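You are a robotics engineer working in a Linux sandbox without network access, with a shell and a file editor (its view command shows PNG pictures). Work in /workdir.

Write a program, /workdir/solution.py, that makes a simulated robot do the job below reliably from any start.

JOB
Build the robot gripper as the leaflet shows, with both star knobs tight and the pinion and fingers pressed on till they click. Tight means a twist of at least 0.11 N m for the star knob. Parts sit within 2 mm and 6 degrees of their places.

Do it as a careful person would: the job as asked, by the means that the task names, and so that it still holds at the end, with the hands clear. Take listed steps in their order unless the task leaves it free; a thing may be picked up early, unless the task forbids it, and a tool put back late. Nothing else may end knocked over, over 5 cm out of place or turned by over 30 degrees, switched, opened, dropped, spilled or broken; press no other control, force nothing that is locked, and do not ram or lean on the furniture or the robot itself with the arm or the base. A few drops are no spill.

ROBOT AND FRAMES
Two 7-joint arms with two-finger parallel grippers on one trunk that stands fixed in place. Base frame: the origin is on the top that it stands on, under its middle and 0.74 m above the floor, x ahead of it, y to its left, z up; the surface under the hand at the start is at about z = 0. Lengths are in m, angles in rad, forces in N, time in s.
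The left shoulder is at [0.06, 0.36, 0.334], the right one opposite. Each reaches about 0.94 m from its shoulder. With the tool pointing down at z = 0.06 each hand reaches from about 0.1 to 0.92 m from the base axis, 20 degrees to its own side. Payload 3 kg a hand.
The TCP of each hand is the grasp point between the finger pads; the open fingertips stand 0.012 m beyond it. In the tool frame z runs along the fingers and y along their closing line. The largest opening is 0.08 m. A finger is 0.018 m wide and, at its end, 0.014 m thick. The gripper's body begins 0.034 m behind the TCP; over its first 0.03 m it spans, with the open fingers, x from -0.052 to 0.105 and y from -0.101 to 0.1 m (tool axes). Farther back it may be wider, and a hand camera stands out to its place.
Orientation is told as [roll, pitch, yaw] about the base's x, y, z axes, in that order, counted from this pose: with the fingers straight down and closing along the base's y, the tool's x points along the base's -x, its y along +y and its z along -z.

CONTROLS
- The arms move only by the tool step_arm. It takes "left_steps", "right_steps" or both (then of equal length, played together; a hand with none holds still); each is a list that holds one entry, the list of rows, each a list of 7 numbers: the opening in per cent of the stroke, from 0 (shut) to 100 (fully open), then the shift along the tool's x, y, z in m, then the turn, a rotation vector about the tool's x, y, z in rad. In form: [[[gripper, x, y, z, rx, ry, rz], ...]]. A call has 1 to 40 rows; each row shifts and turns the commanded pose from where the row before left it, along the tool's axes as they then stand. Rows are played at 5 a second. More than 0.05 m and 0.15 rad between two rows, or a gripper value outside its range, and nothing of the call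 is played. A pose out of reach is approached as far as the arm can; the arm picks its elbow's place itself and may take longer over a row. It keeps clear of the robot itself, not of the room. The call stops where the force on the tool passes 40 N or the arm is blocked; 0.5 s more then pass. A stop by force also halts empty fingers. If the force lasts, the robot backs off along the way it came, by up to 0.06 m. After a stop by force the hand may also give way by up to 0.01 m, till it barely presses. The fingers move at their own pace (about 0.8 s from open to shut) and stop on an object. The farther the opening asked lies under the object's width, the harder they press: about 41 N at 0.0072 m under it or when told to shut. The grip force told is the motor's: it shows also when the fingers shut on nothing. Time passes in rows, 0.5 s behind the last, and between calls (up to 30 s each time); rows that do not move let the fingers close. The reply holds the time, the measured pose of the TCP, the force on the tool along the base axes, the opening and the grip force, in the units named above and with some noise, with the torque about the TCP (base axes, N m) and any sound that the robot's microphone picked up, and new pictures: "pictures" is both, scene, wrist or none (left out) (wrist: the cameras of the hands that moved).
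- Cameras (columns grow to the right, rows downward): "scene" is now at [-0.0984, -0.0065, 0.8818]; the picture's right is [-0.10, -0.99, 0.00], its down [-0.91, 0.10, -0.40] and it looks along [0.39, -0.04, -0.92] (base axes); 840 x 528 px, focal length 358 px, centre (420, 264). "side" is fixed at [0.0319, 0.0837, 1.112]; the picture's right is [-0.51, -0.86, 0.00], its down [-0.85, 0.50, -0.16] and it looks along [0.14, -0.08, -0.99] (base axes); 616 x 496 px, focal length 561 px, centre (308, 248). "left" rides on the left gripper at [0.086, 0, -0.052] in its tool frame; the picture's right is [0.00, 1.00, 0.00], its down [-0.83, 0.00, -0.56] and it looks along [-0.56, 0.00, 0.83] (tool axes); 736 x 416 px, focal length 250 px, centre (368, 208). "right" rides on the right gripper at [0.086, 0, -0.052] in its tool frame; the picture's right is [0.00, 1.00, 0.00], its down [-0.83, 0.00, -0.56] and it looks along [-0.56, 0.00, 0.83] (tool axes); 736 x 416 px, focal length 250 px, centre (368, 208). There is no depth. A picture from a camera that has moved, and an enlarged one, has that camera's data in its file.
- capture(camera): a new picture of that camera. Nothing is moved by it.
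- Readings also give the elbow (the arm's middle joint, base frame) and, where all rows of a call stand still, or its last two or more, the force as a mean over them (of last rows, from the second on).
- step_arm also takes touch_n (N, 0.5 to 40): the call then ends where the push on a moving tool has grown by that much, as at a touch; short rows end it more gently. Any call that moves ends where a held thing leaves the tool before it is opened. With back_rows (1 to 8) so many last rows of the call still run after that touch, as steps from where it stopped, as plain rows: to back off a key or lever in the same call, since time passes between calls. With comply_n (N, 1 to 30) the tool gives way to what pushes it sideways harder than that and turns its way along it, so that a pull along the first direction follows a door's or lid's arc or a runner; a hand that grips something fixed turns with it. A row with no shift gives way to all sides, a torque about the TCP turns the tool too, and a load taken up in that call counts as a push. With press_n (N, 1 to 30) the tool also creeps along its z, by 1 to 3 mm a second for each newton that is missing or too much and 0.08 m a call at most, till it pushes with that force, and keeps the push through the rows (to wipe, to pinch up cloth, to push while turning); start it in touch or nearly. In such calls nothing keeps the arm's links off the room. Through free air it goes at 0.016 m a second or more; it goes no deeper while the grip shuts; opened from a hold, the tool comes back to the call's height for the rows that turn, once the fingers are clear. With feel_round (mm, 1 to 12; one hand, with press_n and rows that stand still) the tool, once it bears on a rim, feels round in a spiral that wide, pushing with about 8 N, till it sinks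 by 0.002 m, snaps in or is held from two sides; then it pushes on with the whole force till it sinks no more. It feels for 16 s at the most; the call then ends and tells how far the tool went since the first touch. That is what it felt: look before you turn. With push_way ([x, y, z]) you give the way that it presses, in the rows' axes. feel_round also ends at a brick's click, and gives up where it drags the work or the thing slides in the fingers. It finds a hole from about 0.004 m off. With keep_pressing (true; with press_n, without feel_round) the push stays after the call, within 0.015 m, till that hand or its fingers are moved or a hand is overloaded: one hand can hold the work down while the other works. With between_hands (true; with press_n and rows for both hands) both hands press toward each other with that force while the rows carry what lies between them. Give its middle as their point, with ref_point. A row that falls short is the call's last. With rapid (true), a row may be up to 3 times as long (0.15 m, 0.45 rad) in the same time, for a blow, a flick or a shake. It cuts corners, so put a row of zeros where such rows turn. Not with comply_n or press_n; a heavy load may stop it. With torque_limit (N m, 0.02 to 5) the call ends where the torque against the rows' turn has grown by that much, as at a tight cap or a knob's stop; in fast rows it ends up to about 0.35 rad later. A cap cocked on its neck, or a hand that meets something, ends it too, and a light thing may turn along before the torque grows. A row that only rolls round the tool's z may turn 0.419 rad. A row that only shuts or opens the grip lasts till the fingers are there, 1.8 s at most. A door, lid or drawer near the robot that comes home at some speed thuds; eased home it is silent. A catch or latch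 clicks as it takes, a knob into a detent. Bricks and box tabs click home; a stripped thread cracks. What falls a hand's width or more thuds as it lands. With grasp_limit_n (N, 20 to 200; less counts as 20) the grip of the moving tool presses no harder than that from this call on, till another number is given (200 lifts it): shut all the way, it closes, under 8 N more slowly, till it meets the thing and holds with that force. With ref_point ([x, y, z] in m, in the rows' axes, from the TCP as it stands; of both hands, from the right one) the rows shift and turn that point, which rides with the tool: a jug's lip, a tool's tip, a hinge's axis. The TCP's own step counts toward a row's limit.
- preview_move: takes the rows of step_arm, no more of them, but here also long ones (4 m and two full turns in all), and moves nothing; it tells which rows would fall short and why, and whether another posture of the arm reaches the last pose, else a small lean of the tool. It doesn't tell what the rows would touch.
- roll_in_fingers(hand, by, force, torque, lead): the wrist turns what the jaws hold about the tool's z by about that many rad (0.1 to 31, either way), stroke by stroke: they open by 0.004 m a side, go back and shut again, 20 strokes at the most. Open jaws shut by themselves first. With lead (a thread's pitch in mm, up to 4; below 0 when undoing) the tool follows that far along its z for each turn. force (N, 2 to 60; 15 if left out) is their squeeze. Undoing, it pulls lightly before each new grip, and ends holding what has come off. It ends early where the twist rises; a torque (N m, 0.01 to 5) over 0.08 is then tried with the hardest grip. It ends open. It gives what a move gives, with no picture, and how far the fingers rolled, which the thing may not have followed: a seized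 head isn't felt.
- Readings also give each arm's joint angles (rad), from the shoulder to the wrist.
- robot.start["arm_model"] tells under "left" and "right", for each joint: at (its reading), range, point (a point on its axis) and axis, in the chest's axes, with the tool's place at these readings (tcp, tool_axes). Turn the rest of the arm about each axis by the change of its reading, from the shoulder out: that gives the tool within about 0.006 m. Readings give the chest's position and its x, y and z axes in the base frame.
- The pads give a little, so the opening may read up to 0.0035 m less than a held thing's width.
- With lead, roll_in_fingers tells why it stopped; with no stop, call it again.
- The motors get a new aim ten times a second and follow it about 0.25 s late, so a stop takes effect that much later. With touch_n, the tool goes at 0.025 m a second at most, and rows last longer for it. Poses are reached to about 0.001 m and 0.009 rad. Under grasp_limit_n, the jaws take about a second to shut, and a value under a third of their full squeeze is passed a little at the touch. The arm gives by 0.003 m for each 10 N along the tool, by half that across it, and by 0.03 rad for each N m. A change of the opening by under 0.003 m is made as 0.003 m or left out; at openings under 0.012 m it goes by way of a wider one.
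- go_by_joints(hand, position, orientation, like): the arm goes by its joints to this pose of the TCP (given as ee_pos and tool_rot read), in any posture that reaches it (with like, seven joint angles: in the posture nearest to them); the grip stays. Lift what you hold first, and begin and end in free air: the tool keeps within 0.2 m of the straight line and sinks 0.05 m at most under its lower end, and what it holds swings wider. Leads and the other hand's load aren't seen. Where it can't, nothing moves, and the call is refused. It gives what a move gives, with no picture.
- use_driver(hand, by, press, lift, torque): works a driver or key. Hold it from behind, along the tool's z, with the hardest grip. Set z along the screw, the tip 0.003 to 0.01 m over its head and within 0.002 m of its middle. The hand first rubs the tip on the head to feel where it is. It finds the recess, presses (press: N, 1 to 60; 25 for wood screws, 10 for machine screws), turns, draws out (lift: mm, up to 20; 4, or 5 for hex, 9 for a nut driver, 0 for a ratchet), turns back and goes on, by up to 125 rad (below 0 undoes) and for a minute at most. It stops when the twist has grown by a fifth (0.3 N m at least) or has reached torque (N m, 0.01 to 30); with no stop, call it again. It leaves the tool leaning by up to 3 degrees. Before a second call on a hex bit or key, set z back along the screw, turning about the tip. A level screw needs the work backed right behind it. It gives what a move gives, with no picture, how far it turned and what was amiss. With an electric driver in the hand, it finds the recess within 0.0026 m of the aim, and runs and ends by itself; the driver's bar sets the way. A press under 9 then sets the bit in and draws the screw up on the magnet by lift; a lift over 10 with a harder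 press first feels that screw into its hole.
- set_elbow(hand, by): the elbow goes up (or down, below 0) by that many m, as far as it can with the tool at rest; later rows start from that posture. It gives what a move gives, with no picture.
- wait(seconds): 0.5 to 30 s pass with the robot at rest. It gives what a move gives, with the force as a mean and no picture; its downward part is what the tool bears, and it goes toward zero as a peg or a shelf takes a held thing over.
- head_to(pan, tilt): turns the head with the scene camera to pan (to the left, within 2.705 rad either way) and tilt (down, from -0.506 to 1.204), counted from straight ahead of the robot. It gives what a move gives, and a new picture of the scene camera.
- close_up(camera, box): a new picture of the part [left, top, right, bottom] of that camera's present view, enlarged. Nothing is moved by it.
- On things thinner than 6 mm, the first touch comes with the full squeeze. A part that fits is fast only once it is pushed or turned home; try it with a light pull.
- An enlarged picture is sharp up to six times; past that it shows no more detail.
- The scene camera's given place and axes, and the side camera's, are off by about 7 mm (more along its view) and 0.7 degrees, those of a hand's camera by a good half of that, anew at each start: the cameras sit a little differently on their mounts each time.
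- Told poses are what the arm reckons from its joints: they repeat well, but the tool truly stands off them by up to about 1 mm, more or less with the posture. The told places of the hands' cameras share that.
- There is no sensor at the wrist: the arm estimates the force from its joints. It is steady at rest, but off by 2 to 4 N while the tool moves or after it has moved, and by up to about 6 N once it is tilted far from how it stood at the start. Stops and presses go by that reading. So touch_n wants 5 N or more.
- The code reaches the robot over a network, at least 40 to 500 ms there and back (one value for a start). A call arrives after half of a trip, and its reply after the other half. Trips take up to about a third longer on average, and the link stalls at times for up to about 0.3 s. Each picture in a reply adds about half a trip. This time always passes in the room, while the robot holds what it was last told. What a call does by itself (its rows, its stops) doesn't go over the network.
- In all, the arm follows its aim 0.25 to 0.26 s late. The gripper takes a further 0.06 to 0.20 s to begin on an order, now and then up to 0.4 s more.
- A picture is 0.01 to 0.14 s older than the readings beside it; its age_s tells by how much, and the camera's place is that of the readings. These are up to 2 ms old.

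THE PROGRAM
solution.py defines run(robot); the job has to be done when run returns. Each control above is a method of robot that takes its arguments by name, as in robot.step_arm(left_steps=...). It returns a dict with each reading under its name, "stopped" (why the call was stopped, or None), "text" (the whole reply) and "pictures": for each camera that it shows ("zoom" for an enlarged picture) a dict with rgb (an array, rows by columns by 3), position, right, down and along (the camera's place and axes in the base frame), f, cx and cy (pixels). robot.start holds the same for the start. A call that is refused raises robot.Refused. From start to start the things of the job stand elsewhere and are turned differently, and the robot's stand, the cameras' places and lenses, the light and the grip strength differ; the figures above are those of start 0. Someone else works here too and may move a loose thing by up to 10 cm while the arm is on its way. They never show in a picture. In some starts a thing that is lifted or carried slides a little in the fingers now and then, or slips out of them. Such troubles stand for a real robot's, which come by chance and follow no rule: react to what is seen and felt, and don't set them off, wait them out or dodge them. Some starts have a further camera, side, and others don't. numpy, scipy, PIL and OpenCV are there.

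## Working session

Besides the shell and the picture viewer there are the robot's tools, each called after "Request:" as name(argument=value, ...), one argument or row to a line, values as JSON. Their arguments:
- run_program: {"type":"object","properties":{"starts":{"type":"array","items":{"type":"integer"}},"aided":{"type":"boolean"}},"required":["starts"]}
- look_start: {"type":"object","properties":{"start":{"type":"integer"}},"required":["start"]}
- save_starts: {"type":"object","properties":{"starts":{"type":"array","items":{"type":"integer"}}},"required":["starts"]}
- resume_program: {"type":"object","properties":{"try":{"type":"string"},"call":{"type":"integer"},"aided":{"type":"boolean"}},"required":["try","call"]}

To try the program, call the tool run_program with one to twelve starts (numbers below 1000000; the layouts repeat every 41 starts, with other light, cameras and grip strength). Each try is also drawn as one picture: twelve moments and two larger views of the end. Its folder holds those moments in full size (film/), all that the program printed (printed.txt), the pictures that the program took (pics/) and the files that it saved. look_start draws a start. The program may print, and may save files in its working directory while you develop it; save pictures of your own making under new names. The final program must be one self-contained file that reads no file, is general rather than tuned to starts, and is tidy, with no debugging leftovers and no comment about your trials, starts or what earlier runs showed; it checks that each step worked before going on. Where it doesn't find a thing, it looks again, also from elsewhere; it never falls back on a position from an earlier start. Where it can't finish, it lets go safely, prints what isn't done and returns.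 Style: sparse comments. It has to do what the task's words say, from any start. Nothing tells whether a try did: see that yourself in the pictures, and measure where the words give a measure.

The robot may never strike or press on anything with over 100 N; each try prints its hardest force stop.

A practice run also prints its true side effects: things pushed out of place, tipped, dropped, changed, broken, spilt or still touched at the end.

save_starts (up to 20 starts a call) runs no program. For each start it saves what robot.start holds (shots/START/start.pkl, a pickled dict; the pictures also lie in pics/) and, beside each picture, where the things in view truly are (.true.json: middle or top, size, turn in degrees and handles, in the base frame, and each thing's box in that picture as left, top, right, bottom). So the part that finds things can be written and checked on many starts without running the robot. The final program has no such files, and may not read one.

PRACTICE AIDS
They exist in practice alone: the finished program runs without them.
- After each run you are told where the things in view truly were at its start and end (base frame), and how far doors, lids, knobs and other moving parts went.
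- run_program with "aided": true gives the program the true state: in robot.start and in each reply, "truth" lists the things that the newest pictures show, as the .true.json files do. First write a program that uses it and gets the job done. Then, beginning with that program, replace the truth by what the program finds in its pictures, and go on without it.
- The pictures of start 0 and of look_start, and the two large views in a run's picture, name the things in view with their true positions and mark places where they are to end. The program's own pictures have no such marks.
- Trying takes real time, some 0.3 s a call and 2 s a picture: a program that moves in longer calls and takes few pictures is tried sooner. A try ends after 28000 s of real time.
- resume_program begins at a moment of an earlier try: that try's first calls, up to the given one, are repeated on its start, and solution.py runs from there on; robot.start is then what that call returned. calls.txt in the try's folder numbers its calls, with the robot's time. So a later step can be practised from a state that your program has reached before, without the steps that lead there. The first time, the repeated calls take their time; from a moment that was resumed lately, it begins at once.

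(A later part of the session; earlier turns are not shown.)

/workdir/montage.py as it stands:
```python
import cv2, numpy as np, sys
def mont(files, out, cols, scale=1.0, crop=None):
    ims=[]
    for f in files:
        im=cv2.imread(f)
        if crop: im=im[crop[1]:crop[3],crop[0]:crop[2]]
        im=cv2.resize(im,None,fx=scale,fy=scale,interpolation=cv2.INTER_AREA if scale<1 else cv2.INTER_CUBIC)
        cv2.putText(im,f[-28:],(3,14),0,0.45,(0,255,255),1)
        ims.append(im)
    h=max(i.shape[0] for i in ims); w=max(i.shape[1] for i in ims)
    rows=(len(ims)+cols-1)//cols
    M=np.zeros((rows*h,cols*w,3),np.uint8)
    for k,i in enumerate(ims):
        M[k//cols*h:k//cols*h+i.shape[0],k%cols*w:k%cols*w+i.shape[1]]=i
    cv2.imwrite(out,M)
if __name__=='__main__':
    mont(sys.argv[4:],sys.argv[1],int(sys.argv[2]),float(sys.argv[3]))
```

Request:
run_program(
  starts=[45,52,53,43,71,47,65,81,62,85,48,64],
  aided=true,
)

```text
start 45: the program ran to its end; ended at 1603 s after 635 calls; force stops 0; side effects: none; picture: runs/031_start45/film.png
truly, at the start (base frame, m): gripper body middle [0.158, 0.004, 0.03], turned -135.0 degrees; servo middle [0.327, 0.133, 0.021], turned -117.0 degrees; slotted cover middle [0.427, -0.284, 0.015], turned -90.0 degrees; toothed rack middle [0.382, -0.081, 0.018], turned 129.0 degrees; spacer middle [0.24, 0.192, 0.009], turned -9.0 degrees; finger tip middle [0.262, -0.197, 0.014], turned -57.0 degrees; toothed rack middle [0.501, 0.12, 0.018], turned 83.0 degrees; spacer middle [0.31, -0.128, 0.009], turned 39.0 degrees; finger tip middle [0.42, -0.141, 0.014], turned -121.0 degrees; pinion middle [0.488, 0.021, 0.004], turned 30.0 degrees; star knob middle [0.353, -0.404, 0.007], turned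 110.0 degrees; gripper finger middle [0.339, -0.249, 0.007], turned 72.0 degrees; star knob middle [0.335, -0.165, 0.007], turned -18.0 degrees; gripper finger middle [0.494, -0.335, 0.007], turned -91.0 degrees; leaflet middle [0.624, -0.1, 0.133], turned -90.0 degrees; carton of orange filament middle [0.46, -0.576, 0.105], turned -85.0 degrees
truly, at the end (base frame, m): gripper body middle [0.261, -0.002, 0.03], turned -90.0 degrees; servo middle [0.261, 0.007, 0.025], turned -91.0 degrees; slotted cover middle [0.261, -0.002, 0.05], turned -90.0 degrees; toothed rack middle [0.244, -0.002, 0.048], turned -90.0 degrees; spacer middle [0.261, 0.062, 0.039], turned -9.0 degrees; finger tip middle [0.26, 0.026, 0.1], turned 90.0 degrees; toothed rack middle [0.278, -0.003, 0.048], turned 90.0 degrees; spacer middle [0.261, -0.067, 0.039], turned 39.0 degrees; finger tip middle [0.263, -0.032, 0.1], turned -90.0 degrees; pinion middle [0.261, -0.003, 0.044], turned 21.0 degrees; star knob middle [0.261, 0.062, 0.059], turned -49.0 degrees; gripper finger middle [0.253, -0.032, 0.082], turned -90.0 degrees; star knob middle [0.261, -0.066, 0.059], turned 132.0 degrees; gripper finger middle [0.27, 0.027, 0.082], turned 90.0 degrees; carton of orange filament middle [0.46, -0.576, 0.105], turned -85.0 degrees; gearbox cover middle [0.4, 0.525, 0.012], turned -85.0 degrees
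[28] site [0.159 0.005 0.031] -2.36 None
[42] site [0.26  0.    0.031] -1.57 1.780004500172947
[137] TROUBLE Trouble('the rack slid in the jaws') 
[342] TROUBLE Trouble('the knob slid in the jaws') 
[513] TROUBLE Lost('the finger slipped out of the right hand') 
[514] search finger [0.301 0.209 0.   ]
[580] TROUBLE Trouble("the jaws didn't get hold of the tip") 
[586] TROUBLE Lost("the tip isn't where it was") 
[586] search tip [ 0.263 -0.196  0.   ]
[603] TROUBLE Trouble('the right arm took another posture') 
The gripper is built.

start 52: the program ran to its end; ended at 1784 s after 772 calls; force stops 1, the hardest at 40 N; side effects: none; picture: runs/031_start52/film.png
truly, at the start (base frame, m): gripper body middle [0.248, 0.244, 0.03], turned -86.0 degrees; servo middle [0.477, 0.135, 0.021], turned 91.0 degrees; slotted cover middle [0.425, -0.135, 0.015], turned -90.0 degrees; toothed rack middle [0.196, -0.005, 0.018], turned 9.0 degrees; spacer middle [0.211, 0.346, 0.009], turned -121.0 degrees; finger tip middle [0.429, -0.031, 0.014], turned -132.0 degrees; toothed rack middle [0.296, 0.08, 0.018], turned 60.0 degrees; spacer middle [0.285, -0.051, 0.009], turned -12.0 degrees; finger tip middle [0.344, -0.104, 0.014], turned -165.0 degrees; pinion middle [0.342, 0.282, 0.004], turned 127.0 degrees; star knob middle [0.452, 0.017, 0.007], turned 62.0 degrees; gripper finger middle [0.183, -0.154, 0.007], turned -176.0 degrees; star knob middle [0.279, -0.131, 0.007], turned -24.0 degrees; gripper finger middle [0.257, -0.259, 0.007], turned 131.0 degrees; leaflet middle [0.624, 0.004, 0.133], turned -90.0 degrees; thumb nut middle [0.3, 0.56, 0.007], turned -90.0 degrees
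truly, at the end (base frame, m): gripper body middle [0.382, 0.119, 0.03], turned 89.0 degrees; servo middle [0.382, 0.109, 0.025], turned 88.0 degrees; slotted cover middle [0.382, 0.119, 0.05], turned -91.0 degrees; toothed rack middle [0.399, 0.118, 0.048], turned 89.0 degrees; spacer middle [0.38, 0.055, 0.039], turned 169.0 degrees; finger tip middle [0.382, 0.09, 0.1], turned -91.0 degrees; toothed rack middle [0.365, 0.12, 0.048], turned -91.0 degrees; spacer middle [0.383, 0.183, 0.039], turned -12.0 degrees; finger tip middle [0.381, 0.148, 0.1], turned -91.0 degrees; pinion middle [0.382, 0.119, 0.044], turned 155.0 degrees; star knob middle [0.38, 0.055, 0.059], turned -166.0 degrees; gripper finger middle [0.391, 0.148, 0.082], turned 89.0 degrees; star knob middle [0.383, 0.183, 0.059], turned -167.0 degrees; gripper finger middle [0.373, 0.09, 0.082], turned -91.0 degrees; carton of orange filament middle [0.46, -0.426, 0.105], turned -85.0 degrees; thumb nut middle [0.3, 0.56, 0.007], turned -90.0 degrees
[35] site [0.247 0.245 0.031] -1.5 None
[52] site [0.38  0.12  0.031] 1.57 0.6437669673838345
[87] TROUBLE Lost('the servo slipped out of the right hand') 
[88] search servo [0.201 0.12  0.   ]
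[117] TROUBLE Lost('the servo slipped out of the right hand') 
[118] search servo [0.203 0.121 0.   ]
[168] TROUBLE Trouble("the pinion doesn't go in") 
[202] TROUBLE Trouble("the jaws didn't get hold of the rack") 
[216] TROUBLE Trouble('the rack slid in the jaws') 
[321] TROUBLE Trouble('the cover slid in the jaws') 
[575] TROUBLE Lost('the finger slipped out of the right hand') 
[576] search finger [0.243 0.1   0.   ]
[608] TROUBLE Trouble('the finger slid in the jaws') 
[673] TROUBLE Lost('the finger slipped out of the right hand') 
[674] search finger [ 0.23  -0.019  0.   ]
[691] TROUBLE Trouble('the finger slid in the jaws') 
The gripper is built.

start 53: the program ran to its end; ended at 1708 s after 681 calls; force stops 4, the hardest at 41 N; side effects: none; picture: runs/031_start53/film.png
truly, at the start (base frame, m): gripper body middle [0.246, -0.062, 0.03], turned -164.0 degrees; servo middle [0.167, 0.202, 0.021], turned 81.0 degrees; slotted cover middle [0.425, -0.185, 0.015], turned -90.0 degrees; toothed rack middle [0.177, 0.021, 0.018], turned 166.0 degrees; spacer middle [0.399, 0.028, 0.009], turned 169.0 degrees; finger tip middle [0.296, 0.041, 0.014], turned -13.0 degrees; toothed rack middle [0.27, 0.319, 0.018], turned -134.0 degrees; spacer middle [0.395, 0.229, 0.009], turned 110.0 degrees; finger tip middle [0.306, -0.382, 0.014], turned 87.0 degrees; pinion middle [0.395, 0.156, 0.004], turned -180.0 degrees; star knob middle [0.258, 0.109, 0.007], turned -74.0 degrees; gripper finger middle [0.252, -0.319, 0.007], turned -133.0 degrees; star knob middle [0.485, 0.029, 0.007], turned -39.0 degrees; gripper finger middle [0.279, -0.176, 0.007], turned -140.0 degrees; leaflet middle [0.631, 0.009, 0.133], turned -91.0 degrees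; gearbox cover middle [0.4, 0.625, 0.012], turned -85.0 degrees
truly, at the end (base frame, m): gripper body middle [0.34, -0.082, 0.03], turned 88.0 degrees; servo middle [0.34, -0.092, 0.025], turned 87.0 degrees; slotted cover middle [0.34, -0.082, 0.05], turned -92.0 degrees; toothed rack middle [0.357, -0.083, 0.048], turned 88.0 degrees; spacer middle [0.342, -0.018, 0.039], turned 165.0 degrees; finger tip middle [0.34, -0.052, 0.1], turned -92.0 degrees; toothed rack middle [0.323, -0.081, 0.048], turned -92.0 degrees; spacer middle [0.337, -0.145, 0.039], turned 62.0 degrees; finger tip middle [0.34, -0.112, 0.1], turned -93.0 degrees; pinion middle [0.34, -0.082, 0.044], turned 177.0 degrees; star knob middle [0.342, -0.018, 0.059], turned 82.0 degrees; gripper finger middle [0.33, -0.111, 0.082], turned -92.0 degrees; star knob middle [0.338, -0.146, 0.059], turned 34.0 degrees; gripper finger middle [0.35, -0.053, 0.082], turned 88.0 degrees; carton of orange filament middle [0.46, -0.476, 0.105], turned -85.0 degrees; thumb nut middle [0.3, 0.57, 0.007], turned -90.0 degrees
[26] site [ 0.246 -0.062  0.031] -2.86 5.6
[39] site [ 0.34  -0.08   0.031] 1.57 1.5322000030589842
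[51] search servo None
[140] TROUBLE Trouble('the rack slid in the jaws') 
[174] TROUBLE Trouble('the left arm took another posture') 
[176] TROUBLE Trouble('the left arm took another posture') 
[222] TROUBLE Lost("the spacer isn't where it was") 
[222] search spacer [0.395 0.225 0.   ]
[622] TROUBLE Lost("the tip isn't where it was") 
[622] search tip [ 0.306 -0.309  0.   ]
The gripper is built.

start 43: the program ran to its end; ended at 1973 s after 742 calls; force stops 0; side effects: none; picture: runs/031_start43/film.png
truly, at the start (base frame, m): gripper body middle [0.283, -0.503, 0.03], turned 133.0 degrees; servo middle [0.153, -0.629, 0.021], turned -34.0 degrees; slotted cover middle [0.433, -0.725, 0.015], turned -93.0 degrees; toothed rack middle [0.382, -0.386, 0.018], turned -98.0 degrees; spacer middle [0.461, -0.234, 0.009], turned 142.0 degrees; finger tip middle [0.417, -0.549, 0.014], turned -140.0 degrees; toothed rack middle [0.447, -0.297, 0.018], turned -124.0 degrees; spacer middle [0.457, -0.525, 0.009], turned 128.0 degrees; finger tip middle [0.304, -0.692, 0.014], turned 25.0 degrees; pinion middle [0.146, -0.266, 0.004], turned -154.0 degrees; star knob middle [0.076, -0.54, 0.007], turned -5.0 degrees; gripper finger middle [0.125, -0.735, 0.007], turned 97.0 degrees; star knob middle [0.257, -0.613, 0.007], turned 137.0 degrees; gripper finger middle [0.298, -0.787, 0.007], turned 4.0 degrees; gearbox cover middle [0.4, 0.075, 0.012], turned -85.0 degrees; leaflet middle [0.609, 0.21, 0.133], turned -90.0 degrees
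truly, at the end (base frame, m): gripper body middle [0.417, -0.084, 0.03], turned 122.0 degrees; servo middle [0.423, -0.092, 0.025], turned 122.0 degrees; slotted cover middle [0.417, -0.084, 0.05], turned 122.0 degrees; toothed rack middle [0.403, -0.093, 0.048], turned -58.0 degrees; spacer middle [0.383, -0.029, 0.039], turned 145.0 degrees; finger tip middle [0.435, -0.109, 0.1], turned -58.0 degrees; toothed rack middle [0.432, -0.075, 0.048], turned 122.0 degrees; spacer middle [0.45, -0.138, 0.039], turned -177.0 degrees; finger tip middle [0.4, -0.059, 0.1], turned 122.0 degrees; pinion middle [0.418, -0.084, 0.044], turned -125.0 degrees; star knob middle [0.451, -0.138, 0.059], turned 140.0 degrees; gripper finger middle [0.408, -0.054, 0.082], turned 122.0 degrees; star knob middle [0.384, -0.029, 0.059], turned 85.0 degrees; gripper finger middle [0.427, -0.114, 0.082], turned -59.0 degrees; leaflet middle [0.605, -0.538, 0.133], turned -95.0 degrees; planet carrier middle [0.32, 0.34, 0.014], turned -70.0 degrees
[32] site [ 0.282 -0.503  0.03 ] 2.32 None
[46] site [ 0.42  -0.08   0.031] 2.09 2.142203051931734
[78] TROUBLE Trouble('the servo slid in the jaws') 
[112] TROUBLE Trouble('the left arm took another posture') 
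[120] TROUBLE Trouble('something is in the way next to the pinion') 
[135] TROUBLE Lost("the pinion isn't where it was") 
[135] search pinion [ 0.167 -0.233  0.   ]
[163] TROUBLE Lost("the pinion isn't where it was") 
[163] search pinion [ 0.169 -0.233  0.   ]
[181] TROUBLE Trouble('something is in the way next to the pinion') 
[228] TROUBLE Trouble('the rack slid in the jaws') 
[577] TROUBLE Lost('the finger slipped out of the left hand') 
[578] search finger [ 0.307 -0.231  0.   ]
[637] TROUBLE Trouble('the finger slid in the jaws') 
[673] TROUBLE Trouble("the jaws didn't get hold of the tip") 
[679] TROUBLE Lost("the tip isn't where it was") 
[679] search tip [ 0.416 -0.549  0.   ]
The gripper is built.

start 71: the program ran to its end; ended at 1679 s after 655 calls; force stops 0; side effects: none; picture: runs/031_start71/film.png
truly, at the start (base frame, m): gripper body middle [0.335, -0.086, 0.03], turned -90.0 degrees; servo middle [0.43, 0.021, 0.021], turned -21.0 degrees; slotted cover middle [0.435, -0.273, 0.015], turned -92.0 degrees; toothed rack middle [0.397, 0.109, 0.018], turned -105.0 degrees; spacer middle [0.462, -0.036, 0.009], turned 25.0 degrees; finger tip middle [0.159, -0.222, 0.014], turned -21.0 degrees; toothed rack middle [0.225, 0.072, 0.018], turned -55.0 degrees; spacer middle [0.27, 0.198, 0.009], turned -155.0 degrees; finger tip middle [0.245, -0.253, 0.014], turned -74.0 degrees; pinion middle [0.438, -0.135, 0.004], turned -46.0 degrees; star knob middle [0.135, -0.265, 0.007], turned -151.0 degrees; gripper finger middle [0.265, -0.049, 0.007], turned 84.0 degrees; star knob middle [0.289, -0.223, 0.007], turned 149.0 degrees; gripper finger middle [0.228, -0.36, 0.007], turned 99.0 degrees; leaflet middle [0.615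, -0.039, 0.133], turned -87.0 degrees; carton of orange filament middle [0.46, -0.576, 0.105], turned -85.0 degrees
truly, at the end (base frame, m): gripper body middle [0.342, -0.088, 0.03], turned -82.0 degrees; servo middle [0.341, -0.078, 0.025], turned -82.0 degrees; slotted cover middle [0.342, -0.088, 0.05], turned -82.0 degrees; toothed rack middle [0.325, -0.091, 0.048], turned -82.0 degrees; spacer middle [0.35, -0.151, 0.039], turned 8.0 degrees; finger tip middle [0.348, -0.118, 0.1], turned 98.0 degrees; toothed rack middle [0.359, -0.086, 0.048], turned 97.0 degrees; spacer middle [0.333, -0.024, 0.039], turned -151.0 degrees; finger tip middle [0.336, -0.059, 0.1], turned -83.0 degrees; pinion middle [0.342, -0.088, 0.044], turned -36.0 degrees; star knob middle [0.333, -0.024, 0.059], turned 2.0 degrees; gripper finger middle [0.338, -0.119, 0.082], turned -83.0 degrees; star knob middle [0.35, -0.151, 0.059], turned 30.0 degrees; gripper finger middle [0.346, -0.058, 0.082], turned 97.0 degrees; carton of orange filament middle [0.46, -0.576, 0.105], turned -85.0 degrees; gearbox cover middle [0.4, 0.525, 0.012], turned -85.0 degrees
[24] site [ 0.335 -0.086  0.031] -1.57 1.5184257704423758
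[97] TROUBLE Trouble('the rack slid in the jaws') 
[137] TROUBLE Trouble('the rack slid in the jaws') 
[175] TROUBLE Trouble('the spacer slid in the jaws') 
[362] TROUBLE Lost("the knob isn't where it was") 
[362] search knob [ 0.181 -0.239  0.   ]
The gripper is built.

start 47: the program ran to its end; ended at 1591 s after 629 calls; force stops 0; side effects: none; picture: runs/031_start47/film.png
truly, at the start (base frame, m): gripper body middle [0.349, -0.149, 0.03], turned 111.0 degrees; servo middle [0.244, 0.062, 0.021], turned 160.0 degrees; slotted cover middle [0.379, -0.32, 0.015], turned -87.0 degrees; toothed rack middle [0.265, -0.305, 0.018], turned 43.0 degrees; spacer middle [0.17, 0.07, 0.009], turned 72.0 degrees; finger tip middle [0.224, -0.18, 0.014], turned 66.0 degrees; toothed rack middle [0.316, -0.024, 0.018], turned 150.0 degrees; spacer middle [0.373, 0.11, 0.009], turned -98.0 degrees; finger tip middle [0.296, -0.44, 0.014], turned -65.0 degrees; pinion middle [0.281, 0.12, 0.004], turned -58.0 degrees; star knob middle [0.187, -0.12, 0.007], turned 13.0 degrees; gripper finger middle [0.236, -0.449, 0.007], turned -20.0 degrees; star knob middle [0.37, -0.429, 0.007], turned -38.0 degrees; gripper finger middle [0.168, -0.263, 0.007], turned -169.0 degrees; leaflet middle [0.539, -0.213, 0.133], turned -88.0 degrees; carton of orange filament middle [0.41, -0.626, 0.105], turned -85.0 degrees
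truly, at the end (base frame, m): gripper body middle [0.301, 0.0, 0.03], turned 90.0 degrees; servo middle [0.301, -0.01, 0.025], turned 89.0 degrees; slotted cover middle [0.301, 0.0, 0.05], turned -90.0 degrees; toothed rack middle [0.284, 0.001, 0.048], turned -90.0 degrees; spacer middle [0.301, -0.064, 0.039], turned 1.0 degrees; finger tip middle [0.301, 0.03, 0.1], turned 90.0 degrees; toothed rack middle [0.319, 0.0, 0.048], turned 90.0 degrees; spacer middle [0.301, 0.064, 0.039], turned -123.0 degrees; finger tip middle [0.303, -0.029, 0.1], turned 90.0 degrees; pinion middle [0.302, 0.0, 0.044], turned -69.0 degrees; star knob middle [0.301, 0.064, 0.059], turned 137.0 degrees; gripper finger middle [0.293, -0.029, 0.082], turned -90.0 degrees; star knob middle [0.301, -0.064, 0.059], turned -32.0 degrees; gripper finger middle [0.31, 0.03, 0.082], turned 90.0 degrees; carton of orange filament middle [0.41, -0.626, 0.105], turned -85.0 degrees; carton of grey filament middle [0.41, -0.62, 0.035], turned -92.0 degrees
[27] site [ 0.349 -0.15   0.031] 1.94 2.178600514611593
[92] TROUBLE Trouble('the rack slid in the jaws') 
[249] TROUBLE Trouble("the hands didn't get to the knob together") 
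[541] TROUBLE Trouble('the tip slid in the jaws') 
[560] TROUBLE Trouble('the tip slid in the jaws') 
The gripper is built.

start 65: the program ran to its end; ended at 536 s after 282 calls; force stops 1, the hardest at 40 N; side effects: none; picture: runs/031_start65/film.png
truly, at the start (base frame, m): gripper body middle [0.147, 0.16, 0.03], turned -132.0 degrees; servo middle [0.267, 0.292, 0.021], turned -1.0 degrees; slotted cover middle [0.432, -0.124, 0.015], turned -91.0 degrees; toothed rack middle [0.279, 0.054, 0.018], turned 63.0 degrees; spacer middle [0.365, 0.086, 0.009], turned -44.0 degrees; finger tip middle [0.193, -0.021, 0.014], turned 73.0 degrees; toothed rack middle [0.315, -0.051, 0.018], turned 103.0 degrees; spacer middle [0.348, 0.185, 0.009], turned -87.0 degrees; finger tip middle [0.379, 0.007, 0.014], turned -103.0 degrees; pinion middle [0.338, 0.3, 0.004], turned 39.0 degrees; star knob middle [0.201, -0.116, 0.007], turned -133.0 degrees; gripper finger middle [0.261, -0.209, 0.007], turned -32.0 degrees; star knob middle [0.319, 0.124, 0.007], turned 93.0 degrees; gripper finger middle [0.103, -0.205, 0.007], turned 54.0 degrees; leaflet middle [0.589, -0.07, 0.133], turned -93.0 degrees; thumb nut middle [0.3, 0.56, 0.007], turned -90.0 degrees
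truly, at the end (base frame, m): gripper body middle [0.38, 0.139, 0.03], turned -60.0 degrees; servo middle [0.375, 0.147, 0.025], turned -60.0 degrees; slotted cover middle [0.432, -0.124, 0.015], turned -91.0 degrees; toothed rack middle [0.222, 0.12, 0.007], turned 139.0 degrees; spacer middle [0.3, -0.04, 0.009], turned -75.0 degrees; finger tip middle [0.193, -0.021, 0.014], turned 73.0 degrees; toothed rack middle [0.365, 0.13, 0.048], turned -60.0 degrees; spacer middle [0.3, 0.04, 0.009], turned -125.0 degrees; finger tip middle [0.379, 0.007, 0.014], turned -103.0 degrees; pinion middle [0.38, 0.139, 0.044], turned -150.0 degrees; star knob middle [0.201, -0.116, 0.007], turned -133.0 degrees; gripper finger middle [0.261, -0.209, 0.007], turned -32.0 degrees; star knob middle [0.311, 0.12, 0.007], turned 26.0 degrees; gripper finger middle [0.103, -0.205, 0.007], turned 54.0 degrees; carton of orange filament middle [0.46, -0.426, 0.105], turned -85.0 degrees; thumb nut middle [0.3, 0.56, 0.007], turned -90.0 degrees
[34] site [0.147 0.161 0.031] -2.3 None
[48] site [0.42  0.2   0.031] 1.57 0.9731456654534224
[67] TROUBLE Lost("the servo isn't where it was") 
[67] search servo [0.171 0.224 0.   ]
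[148] TROUBLE Trouble("the jaws didn't get hold of the rack") 
[159] TROUBLE Lost('the rack slipped out of the right hand') 
[160] search rack [0.325 0.109 0.   ]
[172] TROUBLE Lost("the rack isn't where it was") 
[172] search rack [0.461 0.222 0.   ]
[193] TROUBLE Trouble('something is in the way next to the rack') 
[202] TROUBLE Lost("the rack isn't where it was") 
[202] search rack [0.2 0.1 0. ]
[214] TROUBLE Trouble('something is in the way next to the rack') 
[225] TROUBLE Lost('the rack slipped out of the right hand') 
[226] search rack [0.192 0.13  0.   ]
[281] TROUBLE Lost("the rack isn't where it was") 
Stopped, since the rack isn't where it was. Not done: fitting a rack, fitting a spacer, fitting a spacer, fitting a cover, fitting a knob, tightening a knob, fitting a knob, tightening a knob, fitting a finger, fitting a finger, fitting a tip, fitting a tip.

start 81: the program ran to its end; ended at 1529 s after 604 calls; force stops 0; side effects: none; picture: runs/031_start81/film.png
truly, at the start (base frame, m): gripper body middle [0.192, -0.142, 0.03], turned -12.0 degrees; servo middle [0.424, -0.092, 0.021], turned 64.0 degrees; slotted cover middle [0.425, -0.285, 0.015], turned -90.0 degrees; toothed rack middle [0.267, 0.187, 0.018], turned 130.0 degrees; spacer middle [0.349, -0.108, 0.009], turned -94.0 degrees; finger tip middle [0.342, -0.072, 0.014], turned -170.0 degrees; toothed rack middle [0.28, -0.019, 0.018], turned 91.0 degrees; spacer middle [0.223, -0.07, 0.009], turned -126.0 degrees; finger tip middle [0.433, -0.021, 0.014], turned -62.0 degrees; pinion middle [0.24, 0.1, 0.004], turned -7.0 degrees; star knob middle [0.36, -0.306, 0.007], turned 151.0 degrees; gripper finger middle [0.141, -0.218, 0.007], turned 87.0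 degrees; star knob middle [0.304, -0.084, 0.007], turned -117.0 degrees; gripper finger middle [0.177, -0.308, 0.007], turned 72.0 degrees; leaflet middle [0.609, -0.08, 0.133], turned -91.0 degrees; carton of orange filament middle [0.46, -0.576, 0.105], turned -85.0 degrees
truly, at the end (base frame, m): gripper body middle [0.363, 0.082, 0.03], turned 89.0 degrees; servo middle [0.363, 0.072, 0.025], turned 88.0 degrees; slotted cover middle [0.363, 0.081, 0.05], turned -91.0 degrees; toothed rack middle [0.38, 0.081, 0.048], turned 89.0 degrees; spacer middle [0.363, 0.146, 0.039], turned -72.0 degrees; finger tip middle [0.363, 0.053, 0.1], turned -90.0 degrees; toothed rack middle [0.346, 0.083, 0.048], turned -90.0 degrees; spacer middle [0.362, 0.018, 0.039], turned -128.0 degrees; finger tip middle [0.361, 0.112, 0.1], turned -91.0 degrees; pinion middle [0.363, 0.082, 0.044], turned -24.0 degrees; star knob middle [0.362, 0.018, 0.059], turned 73.0 degrees; gripper finger middle [0.354, 0.053, 0.082], turned -90.0 degrees; star knob middle [0.364, 0.146, 0.059], turned 133.0 degrees; gripper finger middle [0.371, 0.111, 0.082], turned 89.0 degrees; carton of orange filament middle [0.46, -0.576, 0.105], turned -85.0 degrees; carton of grey filament middle [0.46, -0.57, 0.035], turned -92.0 degrees
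[37] site [ 0.192 -0.142  0.031] -0.21 5.6
[52] site [0.36  0.08  0.031] 1.57 1.0860852881072192
[89] TROUBLE Trouble("the jaws didn't get hold of the pinion") 
[95] TROUBLE Lost("the pinion isn't where it was") 
[95] search pinion [0.24 0.1  0.  ]
[158] TROUBLE Trouble('the rack slid in the jaws') 
[343] TROUBLE Trouble('the knob slid in the jaws') 
[493] TROUBLE Lost('the finger slipped out of the right hand') 
[494] search finger [ 0.195 -0.009  0.   ]
[508] TROUBLE Lost('the finger slipped out of the right hand') 
[509] search finger [0.199 0.009 0.   ]
The gripper is built.

start 62: the program ran to its end; ended at 1556 s after 640 calls; force stops 0; side effects: none; picture: runs/031_start62/film.png
truly, at the start (base frame, m): gripper body middle [0.241, -0.191, 0.03], turned 87.0 degrees; servo middle [0.292, 0.151, 0.021], turned 152.0 degrees; slotted cover middle [0.433, -0.124, 0.015], turned -89.0 degrees; toothed rack middle [0.261, -0.014, 0.018], turned -25.0 degrees; spacer middle [0.448, 0.012, 0.009], turned 85.0 degrees; finger tip middle [0.154, -0.234, 0.014], turned 86.0 degrees; toothed rack middle [0.402, 0.264, 0.018], turned -152.0 degrees; spacer middle [0.259, 0.275, 0.009], turned -8.0 degrees; finger tip middle [0.498, -0.012, 0.014], turned -130.0 degrees; pinion middle [0.424, 0.106, 0.004], turned -57.0 degrees; star knob middle [0.366, 0.108, 0.007], turned 96.0 degrees; gripper finger middle [0.362, 0.023, 0.007], turned -126.0 degrees; star knob middle [0.329, -0.183, 0.007], turned -140.0 degrees; gripper finger middle [0.323, -0.092, 0.007], turned -20.0 degrees; carton of orange filament middle [0.46, -0.426, 0.105], turned -85.0 degrees; carton of grey filament middle [0.46, -0.42, 0.035], turned -92.0 degrees
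truly, at the end (base frame, m): gripper body middle [0.422, 0.159, 0.03], turned 89.0 degrees; servo middle [0.422, 0.15, 0.025], turned 89.0 degrees; slotted cover middle [0.421, 0.159, 0.05], turned -90.0 degrees; toothed rack middle [0.439, 0.159, 0.048], turned 90.0 degrees; spacer middle [0.423, 0.223, 0.039], turned 151.0 degrees; finger tip middle [0.423, 0.13, 0.1], turned 90.0 degrees; toothed rack middle [0.405, 0.16, 0.048], turned -91.0 degrees; spacer middle [0.42, 0.095, 0.039], turned -10.0 degrees; finger tip middle [0.42, 0.189, 0.1], turned 90.0 degrees; pinion middle [0.422, 0.16, 0.044], turned -47.0 degrees; star knob middle [0.422, 0.223, 0.059], turned -49.0 degrees; gripper finger middle [0.43, 0.189, 0.082], turned 90.0 degrees; star knob middle [0.421, 0.095, 0.059], turned 40.0 degrees; gripper finger middle [0.413, 0.13, 0.082], turned -90.0 degrees; carton of orange filament middle [0.46, -0.426, 0.105], turned -85.0 degrees; thumb nut middle [0.3, 0.62, 0.007], turned -90.0 degrees
[32] site [ 0.242 -0.191  0.031] 1.51 None
[48] site [0.2   0.12  0.031] 1.57 5.6
[95] TROUBLE Trouble("the jaws didn't get hold of the pinion") 
[101] TROUBLE Lost("the pinion isn't where it was") 
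[101] search pinion [0.425 0.106 0.   ]
[134] TROUBLE Trouble("the pinion doesn't go in") 
[179] TROUBLE Trouble('the rack slid in the jaws') 
[314] TROUBLE Trouble("the hands didn't get to the knob together") 
The gripper is built.

start 85: the program ran to its end; ended at 1410 s after 578 calls; force stops 1, the hardest at 40 N; side effects: none; picture: runs/031_start85/film.png
truly, at the start (base frame, m): gripper body middle [0.308, 0.126, 0.03], turned -63.0 degrees; servo middle [0.162, 0.24, 0.021], turned -105.0 degrees; slotted cover middle [0.325, -0.185, 0.015], turned -90.0 degrees; toothed rack middle [0.127, -0.047, 0.018], turned 14.0 degrees; spacer middle [0.121, 0.089, 0.009], turned 89.0 degrees; finger tip middle [0.147, -0.096, 0.014], turned -129.0 degrees; toothed rack middle [0.218, 0.163, 0.018], turned 95.0 degrees; spacer middle [0.222, 0.073, 0.009], turned -134.0 degrees; finger tip middle [0.386, -0.249, 0.014], turned 136.0 degrees; pinion middle [0.057, 0.185, 0.004], turned -104.0 degrees; star knob middle [0.127, 0.018, 0.007], turned 169.0 degrees; gripper finger middle [0.202, -0.165, 0.007], turned 44.0 degrees; star knob middle [0.288, -0.001, 0.007], turned -129.0 degrees; gripper finger middle [0.267, -0.212, 0.007], turned 93.0 degrees; leaflet middle [0.532, -0.083, 0.133], turned -91.0 degrees; gearbox cover middle [0.3, 0.625, 0.012], turned -85.0 degrees
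truly, at the end (base frame, m): gripper body middle [0.321, 0.139, 0.03], turned -90.0 degrees; servo middle [0.322, 0.148, 0.025], turned -89.0 degrees; slotted cover middle [0.322, 0.139, 0.05], turned -90.0 degrees; toothed rack middle [0.305, 0.138, 0.048], turned -90.0 degrees; spacer middle [0.322, 0.202, 0.039], turned 91.0 degrees; finger tip middle [0.324, 0.108, 0.1], turned -90.0 degrees; toothed rack middle [0.339, 0.138, 0.048], turned 90.0 degrees; spacer middle [0.321, 0.075, 0.039], turned -156.0 degrees; finger tip middle [0.32, 0.168, 0.1], turned -90.0 degrees; pinion middle [0.322, 0.138, 0.044], turned -157.0 degrees; star knob middle [0.322, 0.203, 0.059], turned -131.0 degrees; gripper finger middle [0.314, 0.108, 0.082], turned -90.0 degrees; star knob middle [0.321, 0.075, 0.059], turned 132.0 degrees; gripper finger middle [0.33, 0.168, 0.082], turned 90.0 degrees; carton of orange filament middle [0.36, -0.476, 0.105], turned -85.0 degrees; carton of grey filament middle [0.36, -0.47, 0.035], turned -92.0 degrees
[26] site [0.309 0.126 0.031] -1.09 5.6
[39] site [0.32  0.14  0.031] -1.57 2.6403964365286132
The gripper is built.

start 48: the program ran to its end; ended at 1587 s after 640 calls; force stops 0; side effects: none; picture: runs/031_start48/film.png
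truly, at the start (base frame, m): gripper body middle [0.242, -0.289, 0.03], turned -4.0 degrees; servo middle [0.242, -0.053, 0.021], turned 149.0 degrees; slotted cover middle [0.425, -0.435, 0.015], turned -90.0 degrees; toothed rack middle [0.066, -0.115, 0.018], turned -36.0 degrees; spacer middle [0.37, 0.004, 0.009], turned 15.0 degrees; finger tip middle [0.211, -0.412, 0.014], turned -85.0 degrees; toothed rack middle [0.386, -0.234, 0.018], turned 3.0 degrees; spacer middle [0.236, -0.188, 0.009], turned 177.0 degrees; finger tip middle [0.243, -0.453, 0.014], turned -64.0 degrees; pinion middle [0.155, -0.002, 0.004], turned -53.0 degrees; star knob middle [0.408, -0.33, 0.007], turned -150.0 degrees; gripper finger middle [0.193, -0.558, 0.007], turned 113.0 degrees; star knob middle [0.46, -0.185, 0.007], turned 178.0 degrees; gripper finger middle [0.333, -0.473, 0.007], turned 125.0 degrees; carton of orange filament middle [0.46, -0.726, 0.105], turned -85.0 degrees; leaflet middle [0.629, -0.259, 0.133], turned -88.0 degrees
truly, at the end (base frame, m): gripper body middle [0.281, 0.082, 0.03], turned 91.0 degrees; servo middle [0.281, 0.073, 0.025], turned 91.0 degrees; slotted cover middle [0.281, 0.082, 0.05], turned 91.0 degrees; toothed rack middle [0.264, 0.083, 0.048], turned -89.0 degrees; spacer middle [0.28, 0.147, 0.039], turned 13.0 degrees; finger tip middle [0.283, 0.053, 0.1], turned 90.0 degrees; toothed rack middle [0.298, 0.083, 0.048], turned 91.0 degrees; spacer middle [0.281, 0.018, 0.039], turned 134.0 degrees; finger tip middle [0.279, 0.113, 0.1], turned 91.0 degrees; pinion middle [0.281, 0.083, 0.044], turned -22.0 degrees; star knob middle [0.282, 0.018, 0.059], turned 122.0 degrees; gripper finger middle [0.273, 0.053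, 0.082], turned -89.0 degrees; star knob middle [0.28, 0.146, 0.059], turned 88.0 degrees; gripper finger middle [0.288, 0.113, 0.082], turned 91.0 degrees; carton of orange filament middle [0.46, -0.726, 0.105], turned -85.0 degrees; planet carrier middle [0.32, 0.64, 0.014], turned -70.0 degrees
[32] site [ 0.242 -0.289  0.031] -0.07 None
[52] site [0.28  0.08  0.031] 1.57 2.5077542422340873
[117] TROUBLE Trouble('the rack slid in the jaws') 
[170] TROUBLE Trouble("the jaws didn't get hold of the spacer") 
[176] TROUBLE Lost("the spacer isn't where it was") 
[176] search spacer [0.369 0.003 0.   ]
[237] TROUBLE Trouble('the cover slid in the jaws') 
[522] TROUBLE Lost('the finger slipped out of the right hand') 
[523] search finger [ 0.385 -0.073  0.   ]
[610] TROUBLE Trouble('the right arm took another posture') 
The gripper is built.

start 64: the program ran to its end; ended at 1734 s after 653 calls; force stops 1, the hardest at 66 N; side effects: none; picture: runs/031_start64/film.png
truly, at the start (base frame, m): gripper body middle [0.313, -0.098, 0.03], turned -10.0 degrees; servo middle [0.264, 0.062, 0.021], turned -43.0 degrees; slotted cover middle [0.425, -0.235, 0.015], turned -90.0 degrees; toothed rack middle [0.104, 0.187, 0.018], turned 100.0 degrees; spacer middle [0.384, -0.024, 0.009], turned -8.0 degrees; finger tip middle [0.456, -0.128, 0.014], turned 141.0 degrees; toothed rack middle [0.186, 0.003, 0.018], turned -38.0 degrees; spacer middle [0.469, 0.072, 0.009], turned -174.0 degrees; finger tip middle [0.334, -0.284, 0.014], turned -72.0 degrees; pinion middle [0.452, 0.13, 0.004], turned 113.0 degrees; star knob middle [0.053, -0.193, 0.007], turned -94.0 degrees; gripper finger middle [0.259, -0.264, 0.007], turned -120.0 degrees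; star knob middle [0.348, 0.012, 0.007], turned 96.0 degrees; gripper finger middle [0.275, -0.358, 0.007], turned -148.0 degrees; leaflet middle [0.62, -0.051, 0.133], turned -90.0 degrees; carton of orange filament middle [0.46, -0.526, 0.105], turned -85.0 degrees
truly, at the end (base frame, m): gripper body middle [0.32, -0.083, 0.03], turned -34.0 degrees; servo middle [0.312, -0.078, 0.025], turned -34.0 degrees; slotted cover middle [0.32, -0.083, 0.05], turned -33.0 degrees; toothed rack middle [0.33, -0.07, 0.048], turned 146.0 degrees; spacer middle [0.266, -0.047, 0.039], turned 3.0 degrees; finger tip middle [0.346, -0.099, 0.1], turned 147.0 degrees; toothed rack middle [0.311, -0.098, 0.048], turned -33.0 degrees; spacer middle [0.373, -0.12, 0.039], turned -138.0 degrees; finger tip middle [0.294, -0.068, 0.1], turned -34.0 degrees; pinion middle [0.32, -0.084, 0.044], turned 101.0 degrees; star knob middle [0.266, -0.048, 0.059], turned -1.0 degrees; gripper finger middle [0.341, -0.107, 0.082], turned -33.0 degrees; star knob middle [0.373, -0.119, 0.059], turned 140.0 degrees; gripper finger middle [0.3, -0.06, 0.082], turned 146.0 degrees; carton of orange filament middle [0.46, -0.526, 0.105], turned -85.0 degrees; thumb nut middle [0.3, 0.52, 0.007], turned -90.0 degrees
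[28] site [ 0.313 -0.097  0.031] -0.16 5.6
[41] site [ 0.32  -0.08   0.031] -0.52 2.065753835133802
[100] TROUBLE Trouble("the jaws didn't get hold of the rack") 
[109] TROUBLE Trouble("the jaws didn't get hold of the rack") 
[118] TROUBLE Trouble("the jaws didn't get hold of the rack") 
[127] TROUBLE Trouble("the jaws didn't get hold of the rack") 
[177] TROUBLE Trouble('the rack slid in the jaws') 
[195] TROUBLE Trouble('the rack slid in the jaws') 
[533] TROUBLE Trouble('the finger slid in the jaws') 
The gripper is built.
```

```bash
cd /workdir; awk '/^\[1[34][0-9] /{f=1} f' runs/031_start65/log.txt | grep -vE "rows |swing|refit" | cut -c1-230 | head -90
```

```text
[130 t224]   shut rack 0.0062 0.36 [  0.1   0.9   0.    0.    0.  -16.7] hold [ -0.4   0.3   0.1   0.5  -1.5 -17.8]
[131 t226]       > step_arm {} stops so far: 1, the hardest at 40 N
[132 t229]       > go_by_joints {'hand': 'right'} stops so far: 1, the hardest at 40 N
[133 t229] identify body right [np.float64(0.68)] [-0.1 -0.1  0. ] up [0. 0. 1.] z 0.1
[134 t232]       > step_arm {'touch_n': 12} stops so far: 1, the hardest at 40 N
[135 t232]   held rack 0.39 0.51 0.3 [ 0.1 -0.   0.2 -0.5 30.9 -1.4] w 0.0062
[136 t232]   low 0.51 [ 0.1  0.3  0.   0.   0.  -1.4] joint [-0.   0.2 -0.2  0.   0.   0.7]
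[137 t234]       > step_arm {} stops so far: 1, the hardest at 40 N
[138 t238]       > step_arm {'touch_n': 12} stops so far: 1, the hardest at 40 N
[138 t238]   in rack 0 0 [-0.1 -0.5  0.1  0.6 -3.5 -3.8] [-1.6  0.2  0.8]
[139 t239]       > step_arm {} stops so far: 1, the hardest at 40 N
[140 t240]       > step_arm {} stops so far: 1, the hardest at 40 N
[141 t240] identify body right [np.float64(0.62)] [ 0.3 -0.   0.2] up [0. 0. 1.] z 0.2
[141 t240]   member rack 0.55 [-0.8 -0.2  0.2  0.   0.  -1.7]
[141 t240] ## fitting a rack
[142 t242]       > step_arm {} stops so far: 1, the hardest at 40 N
[143 t247]       > go_by_joints {'hand': 'right'} stops so far: 1, the hardest at 40 N
[144 t247] identify rack right [np.float64(0.7), np.float64(0.61)] [-2.7  1.3  0.1] up [0. 0. 1.] z -0.4
[145 t251]       > step_arm {'touch_n': 12} stops so far: 1, the hardest at 40 N
[146 t251]   low 0.54 [-0.3 -0.8  0.   0.   0.  -1.1] joint [ 0.2  0.2  0.6  0.   0.  -1. ]
[147 t252]       > step_arm {} stops so far: 1, the hardest at 40 N
[148 t253]       > step_arm {} stops so far: 1, the hardest at 40 N
[148 t253] TROUBLE Trouble("the jaws didn't get hold of the rack") 
[149 t255]       > step_arm {} stops so far: 1, the hardest at 40 N
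[150 t256]       > step_arm {} stops so far: 1, the hardest at 40 N
[152 t257]       > go_by_joints {'hand': 'right'} stops so far: 1, the hardest at 40 N
[153 t257] identify rack right [np.float64(0.72), np.float64(0.66)] [ 0.  -0.5 -0.2] up [0. 0. 1.] z -0.0
[154 t261]       > step_arm {'touch_n': 12} stops so far: 1, the hardest at 40 N
[155 t261]   low 0.55 [ 0.2 -0.4  0.   0.   0.  -1.5] joint [ 0.2 -0.   0.2  0.   0.  -1.5]
[156 t262]       > step_arm {} stops so far: 1, the hardest at 40 N
[157 t262]   shut rack 0.0062 0.53 [-0.   0.6  0.   0.   0.  -4.9] hold [ -0.5   0.5   0.4   0.7   4.5 -10.1]
[158 t264]       > step_arm {} stops so far: 1, the hardest at 40 N
[159 t266]       > go_by_joints {'hand': 'right'} stops so far: 1, the hardest at 40 N | stopped (right hand): the held thing left the tool; the commanded pose is now the measured one
[159 t266] TROUBLE Lost('the rack slipped out of the right hand') 
[160 t267]       > step_arm {} stops so far: 1, the hardest at 40 N
[160 t267] search rack [0.325 0.109 0.   ]
[161 t268]       > go_by_joints {'hand': 'right'} stops so far: 1, the hardest at 40 N
[162 t270]       > step_arm {} stops so far: 1, the hardest at 40 N
[166 t278]       > go_by_joints {'hand': 'right'} stops so far: 1, the hardest at 40 N
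[167 t278]   seen rack 0.69 [0.461 0.222 0.018] up [0. 0. 1.] 87
[169 t278]   shift rack 807 184 4 [np.float64(3.7), np.float64(3.6), np.float64(3.8), np.float64(3.6), np.float64(3.5)]
[170 t291]       > step_arm {} stops so far: 1, the hardest at 40 N
[171 t295]       > go_by_joints {'hand': 'right'} stops so far: 1, the hardest at 40 N
[172 t295] identify rack right [np.float64(0.1)] [-3.7 -5.  -0. ] up [0. 0. 1.] z -0.5
[172 t295] TROUBLE Lost("the rack isn't where it was") 
[172 t295] search rack [0.461 0.222 0.   ]
[173 t296]       > go_by_joints {'hand': 'right'} stops so far: 1, the hardest at 40 N
[174 t298]       > step_arm {} stops so far: 1, the hardest at 40 N
[175 t298]   seen rack 0.61 [0.312 0.159 0.007] up [ 0. -1.  0.] 15
[176 t298]   shift rack 148 200 5 [np.float64(10.5), np.float64(13.2), np.float64(9.1), np.float64(11.1), np.float64(9.9)]
[177 t308]       > go_by_joints {'hand': 'right'} stops so far: 1, the hardest at 40 N
[178 t308] identify rack right [np.float64(0.51), np.float64(0.51)] [ 1.3 -3.1 -0.1] up [ 0. -1.  0.] z 8.1
[179 t312]       > step_arm {'touch_n': 12} stops so far: 1, the hardest at 40 N
[180 t312]   low 0.4 [ 0.1 -0.1  0.   0.   0.  -0.2] joint [ 0.  -0.1 -0.1  0.   0.  -0. ]
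[181 t314]       > step_arm {} stops so far: 1, the hardest at 40 N
[182 t314]   shut rack 0.0713 0.42 [ 0.5  0.  -0.   0.   1.  -0. ] hold [ 0.3 -0.2 -0.1 -0.6 -1.6  1.5]
[183 t316]       > step_arm {} stops so far: 1, the hardest at 40 N
[184 t317]       > go_by_joints {'hand': 'right'} stops so far: 1, the hardest at 40 N
[185 t320]       > step_arm {'touch_n': 10} stops so far: 1, the hardest at 40 N
[186 t323]       > step_arm {'touch_n': 6} stops so far: 1, the hardest at 40 N
[186 t323]   put rack [-0.7 -1.1  0.2 -1.5  0.6 -3.8] height -0.2 [ 0.9 -0.1  2.1]
[187 t324]       > step_arm {} stops so far: 1, the hardest at 40 N
[188 t326]       > step_arm {} stops so far: 1, the hardest at 40 N
[188 t326]   shift rack 148 510 3 [np.float64(4.0), np.float64(4.1), np.float64(3.9), np.float64(4.1), np.float64(4.2)]
[189 t331]       > step_arm {} stops so far: 1, the hardest at 40 N
[190 t337]       > go_by_joints {'hand': 'right'} stops so far: 1, the hardest at 40 N
[191 t339]       > go_by_joints {'hand': 'right'} stops so far: 1, the hardest at 40 N
[192 t339] identify rack right [np.float64(0.68), np.float64(0.68)] [-0.   0.3 -0.6] up [ 0. -1.  0.] z 7.6
[193 t343]       > step_arm {'touch_n': 12} stops so far: 1, the hardest at 40 N
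[193 t343] TROUBLE Trouble('something is in the way next to the rack') 
[194 t344]       > step_arm {} stops so far: 1, the hardest at 40 N
[195 t344]   shift rack 148 512 5 [np.float64(9.3), np.float64(7.3), np.float64(8.4), np.float64(7.7), np.float64(4.7)]
[196 t351]       > step_arm {} stops so far: 1, the hardest at 40 N
[197 t355]       > go_by_joints {'hand': 'right'} stops so far: 1, the hardest at 40 N
[198 t358]       > go_by_joints {'hand': 'right'} stops so far: 1, the hardest at 40 N
[199 t359]       > go_by_joints {'hand': 'right'} stops so far: 1, the hardest at 40 N
[200 t362]       > go_by_joints {'hand': 'left'} stops so far: 1, the hardest at 40 N
[201 t365]       > go_by_joints {'hand': 'left'} stops so far: 1, the hardest at 40 N
[202 t365] identify rack left [np.float64(0.03)] [ 5.8 -6.8  0. ] up [ 0. -1.  0.] z 8.3
[202 t365] TROUBLE Lost("the rack isn't where it was") 
[202 t365] search rack [0.2 0.1 0. ]
[203 t368]       > go_by_joints {'hand': 'left'} stops so far: 1, the hardest at 40 N
[204 t370]       > go_by_joints {'hand': 'left'} stops so far: 1, the hardest at 40 N
[205 t372]       > go_by_joints {'hand': 'right'} stops so far: 1, the hardest at 40 N
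[206 t374]       > go_by_joints {'hand': 'right'} stops so far: 1, the hardest at 40 N
[207 t376]       > step_arm {} stops so far: 1, the hardest at 40 N
[208 t376]   seen rack 0.66 [0.213 0.022 0.007] up [ 0. -1.  0.] -5
[208 t376]   seen rack 0.61 [0.471 0.223 0.018] up [0. 0. 1.] 88
[209 t376]   seen rack 0.63 [0.464 0.217 0.007] up [ 0. -1.  0.] 88
[210 t376]   shift rack 148 498 4 [np.float64(3.3), np.float64(3.1), np.float64(3.5), np.float64(4.6), np.float64(3.3)]
```

```bash
cd /workdir && ls runs/031_start65/s01[4-9]*.jpg runs/031_start65/s02*.jpg | xargs -n1 basename | tr '\n' ' '; python montage.py v/m.png 3 0.6 $(ls runs/031_start65/s01[4-9]*.jpg runs/031_start65/s02*.jpg | head -18)
```

```text
s0141_member_rack.jpg s0141_see_body.jpg s0144_see_rack.jpg s0146_low_rack.jpg s0153_see_rack.jpg s0155_low_rack.jpg s0157_shut_rack.jpg s0172_see_rack.jpg s0178_see_rack.jpg s0180_low_rack.jpg s0182_shut_rack.jpg s0192_see_rack.jpg s0202_see_rack.jpg s0213_see_rack.jpg s0218_see_rack.jpg s0220_low_rack.jpg s0222_shut_rack.jpg s0236_see_rack.jpg s0241_see_spacer.jpg s0243_low_spacer.jpg s0245_shut_spacer.jpg s0253_see_spacer.jpg s0255_low_spacer.jpg s0257_shut_spacer.jpg s0266_see_body.jpg s0269_low_body.jpg s0271_shut_body.jpg s0281_see_rack.jpg 
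```

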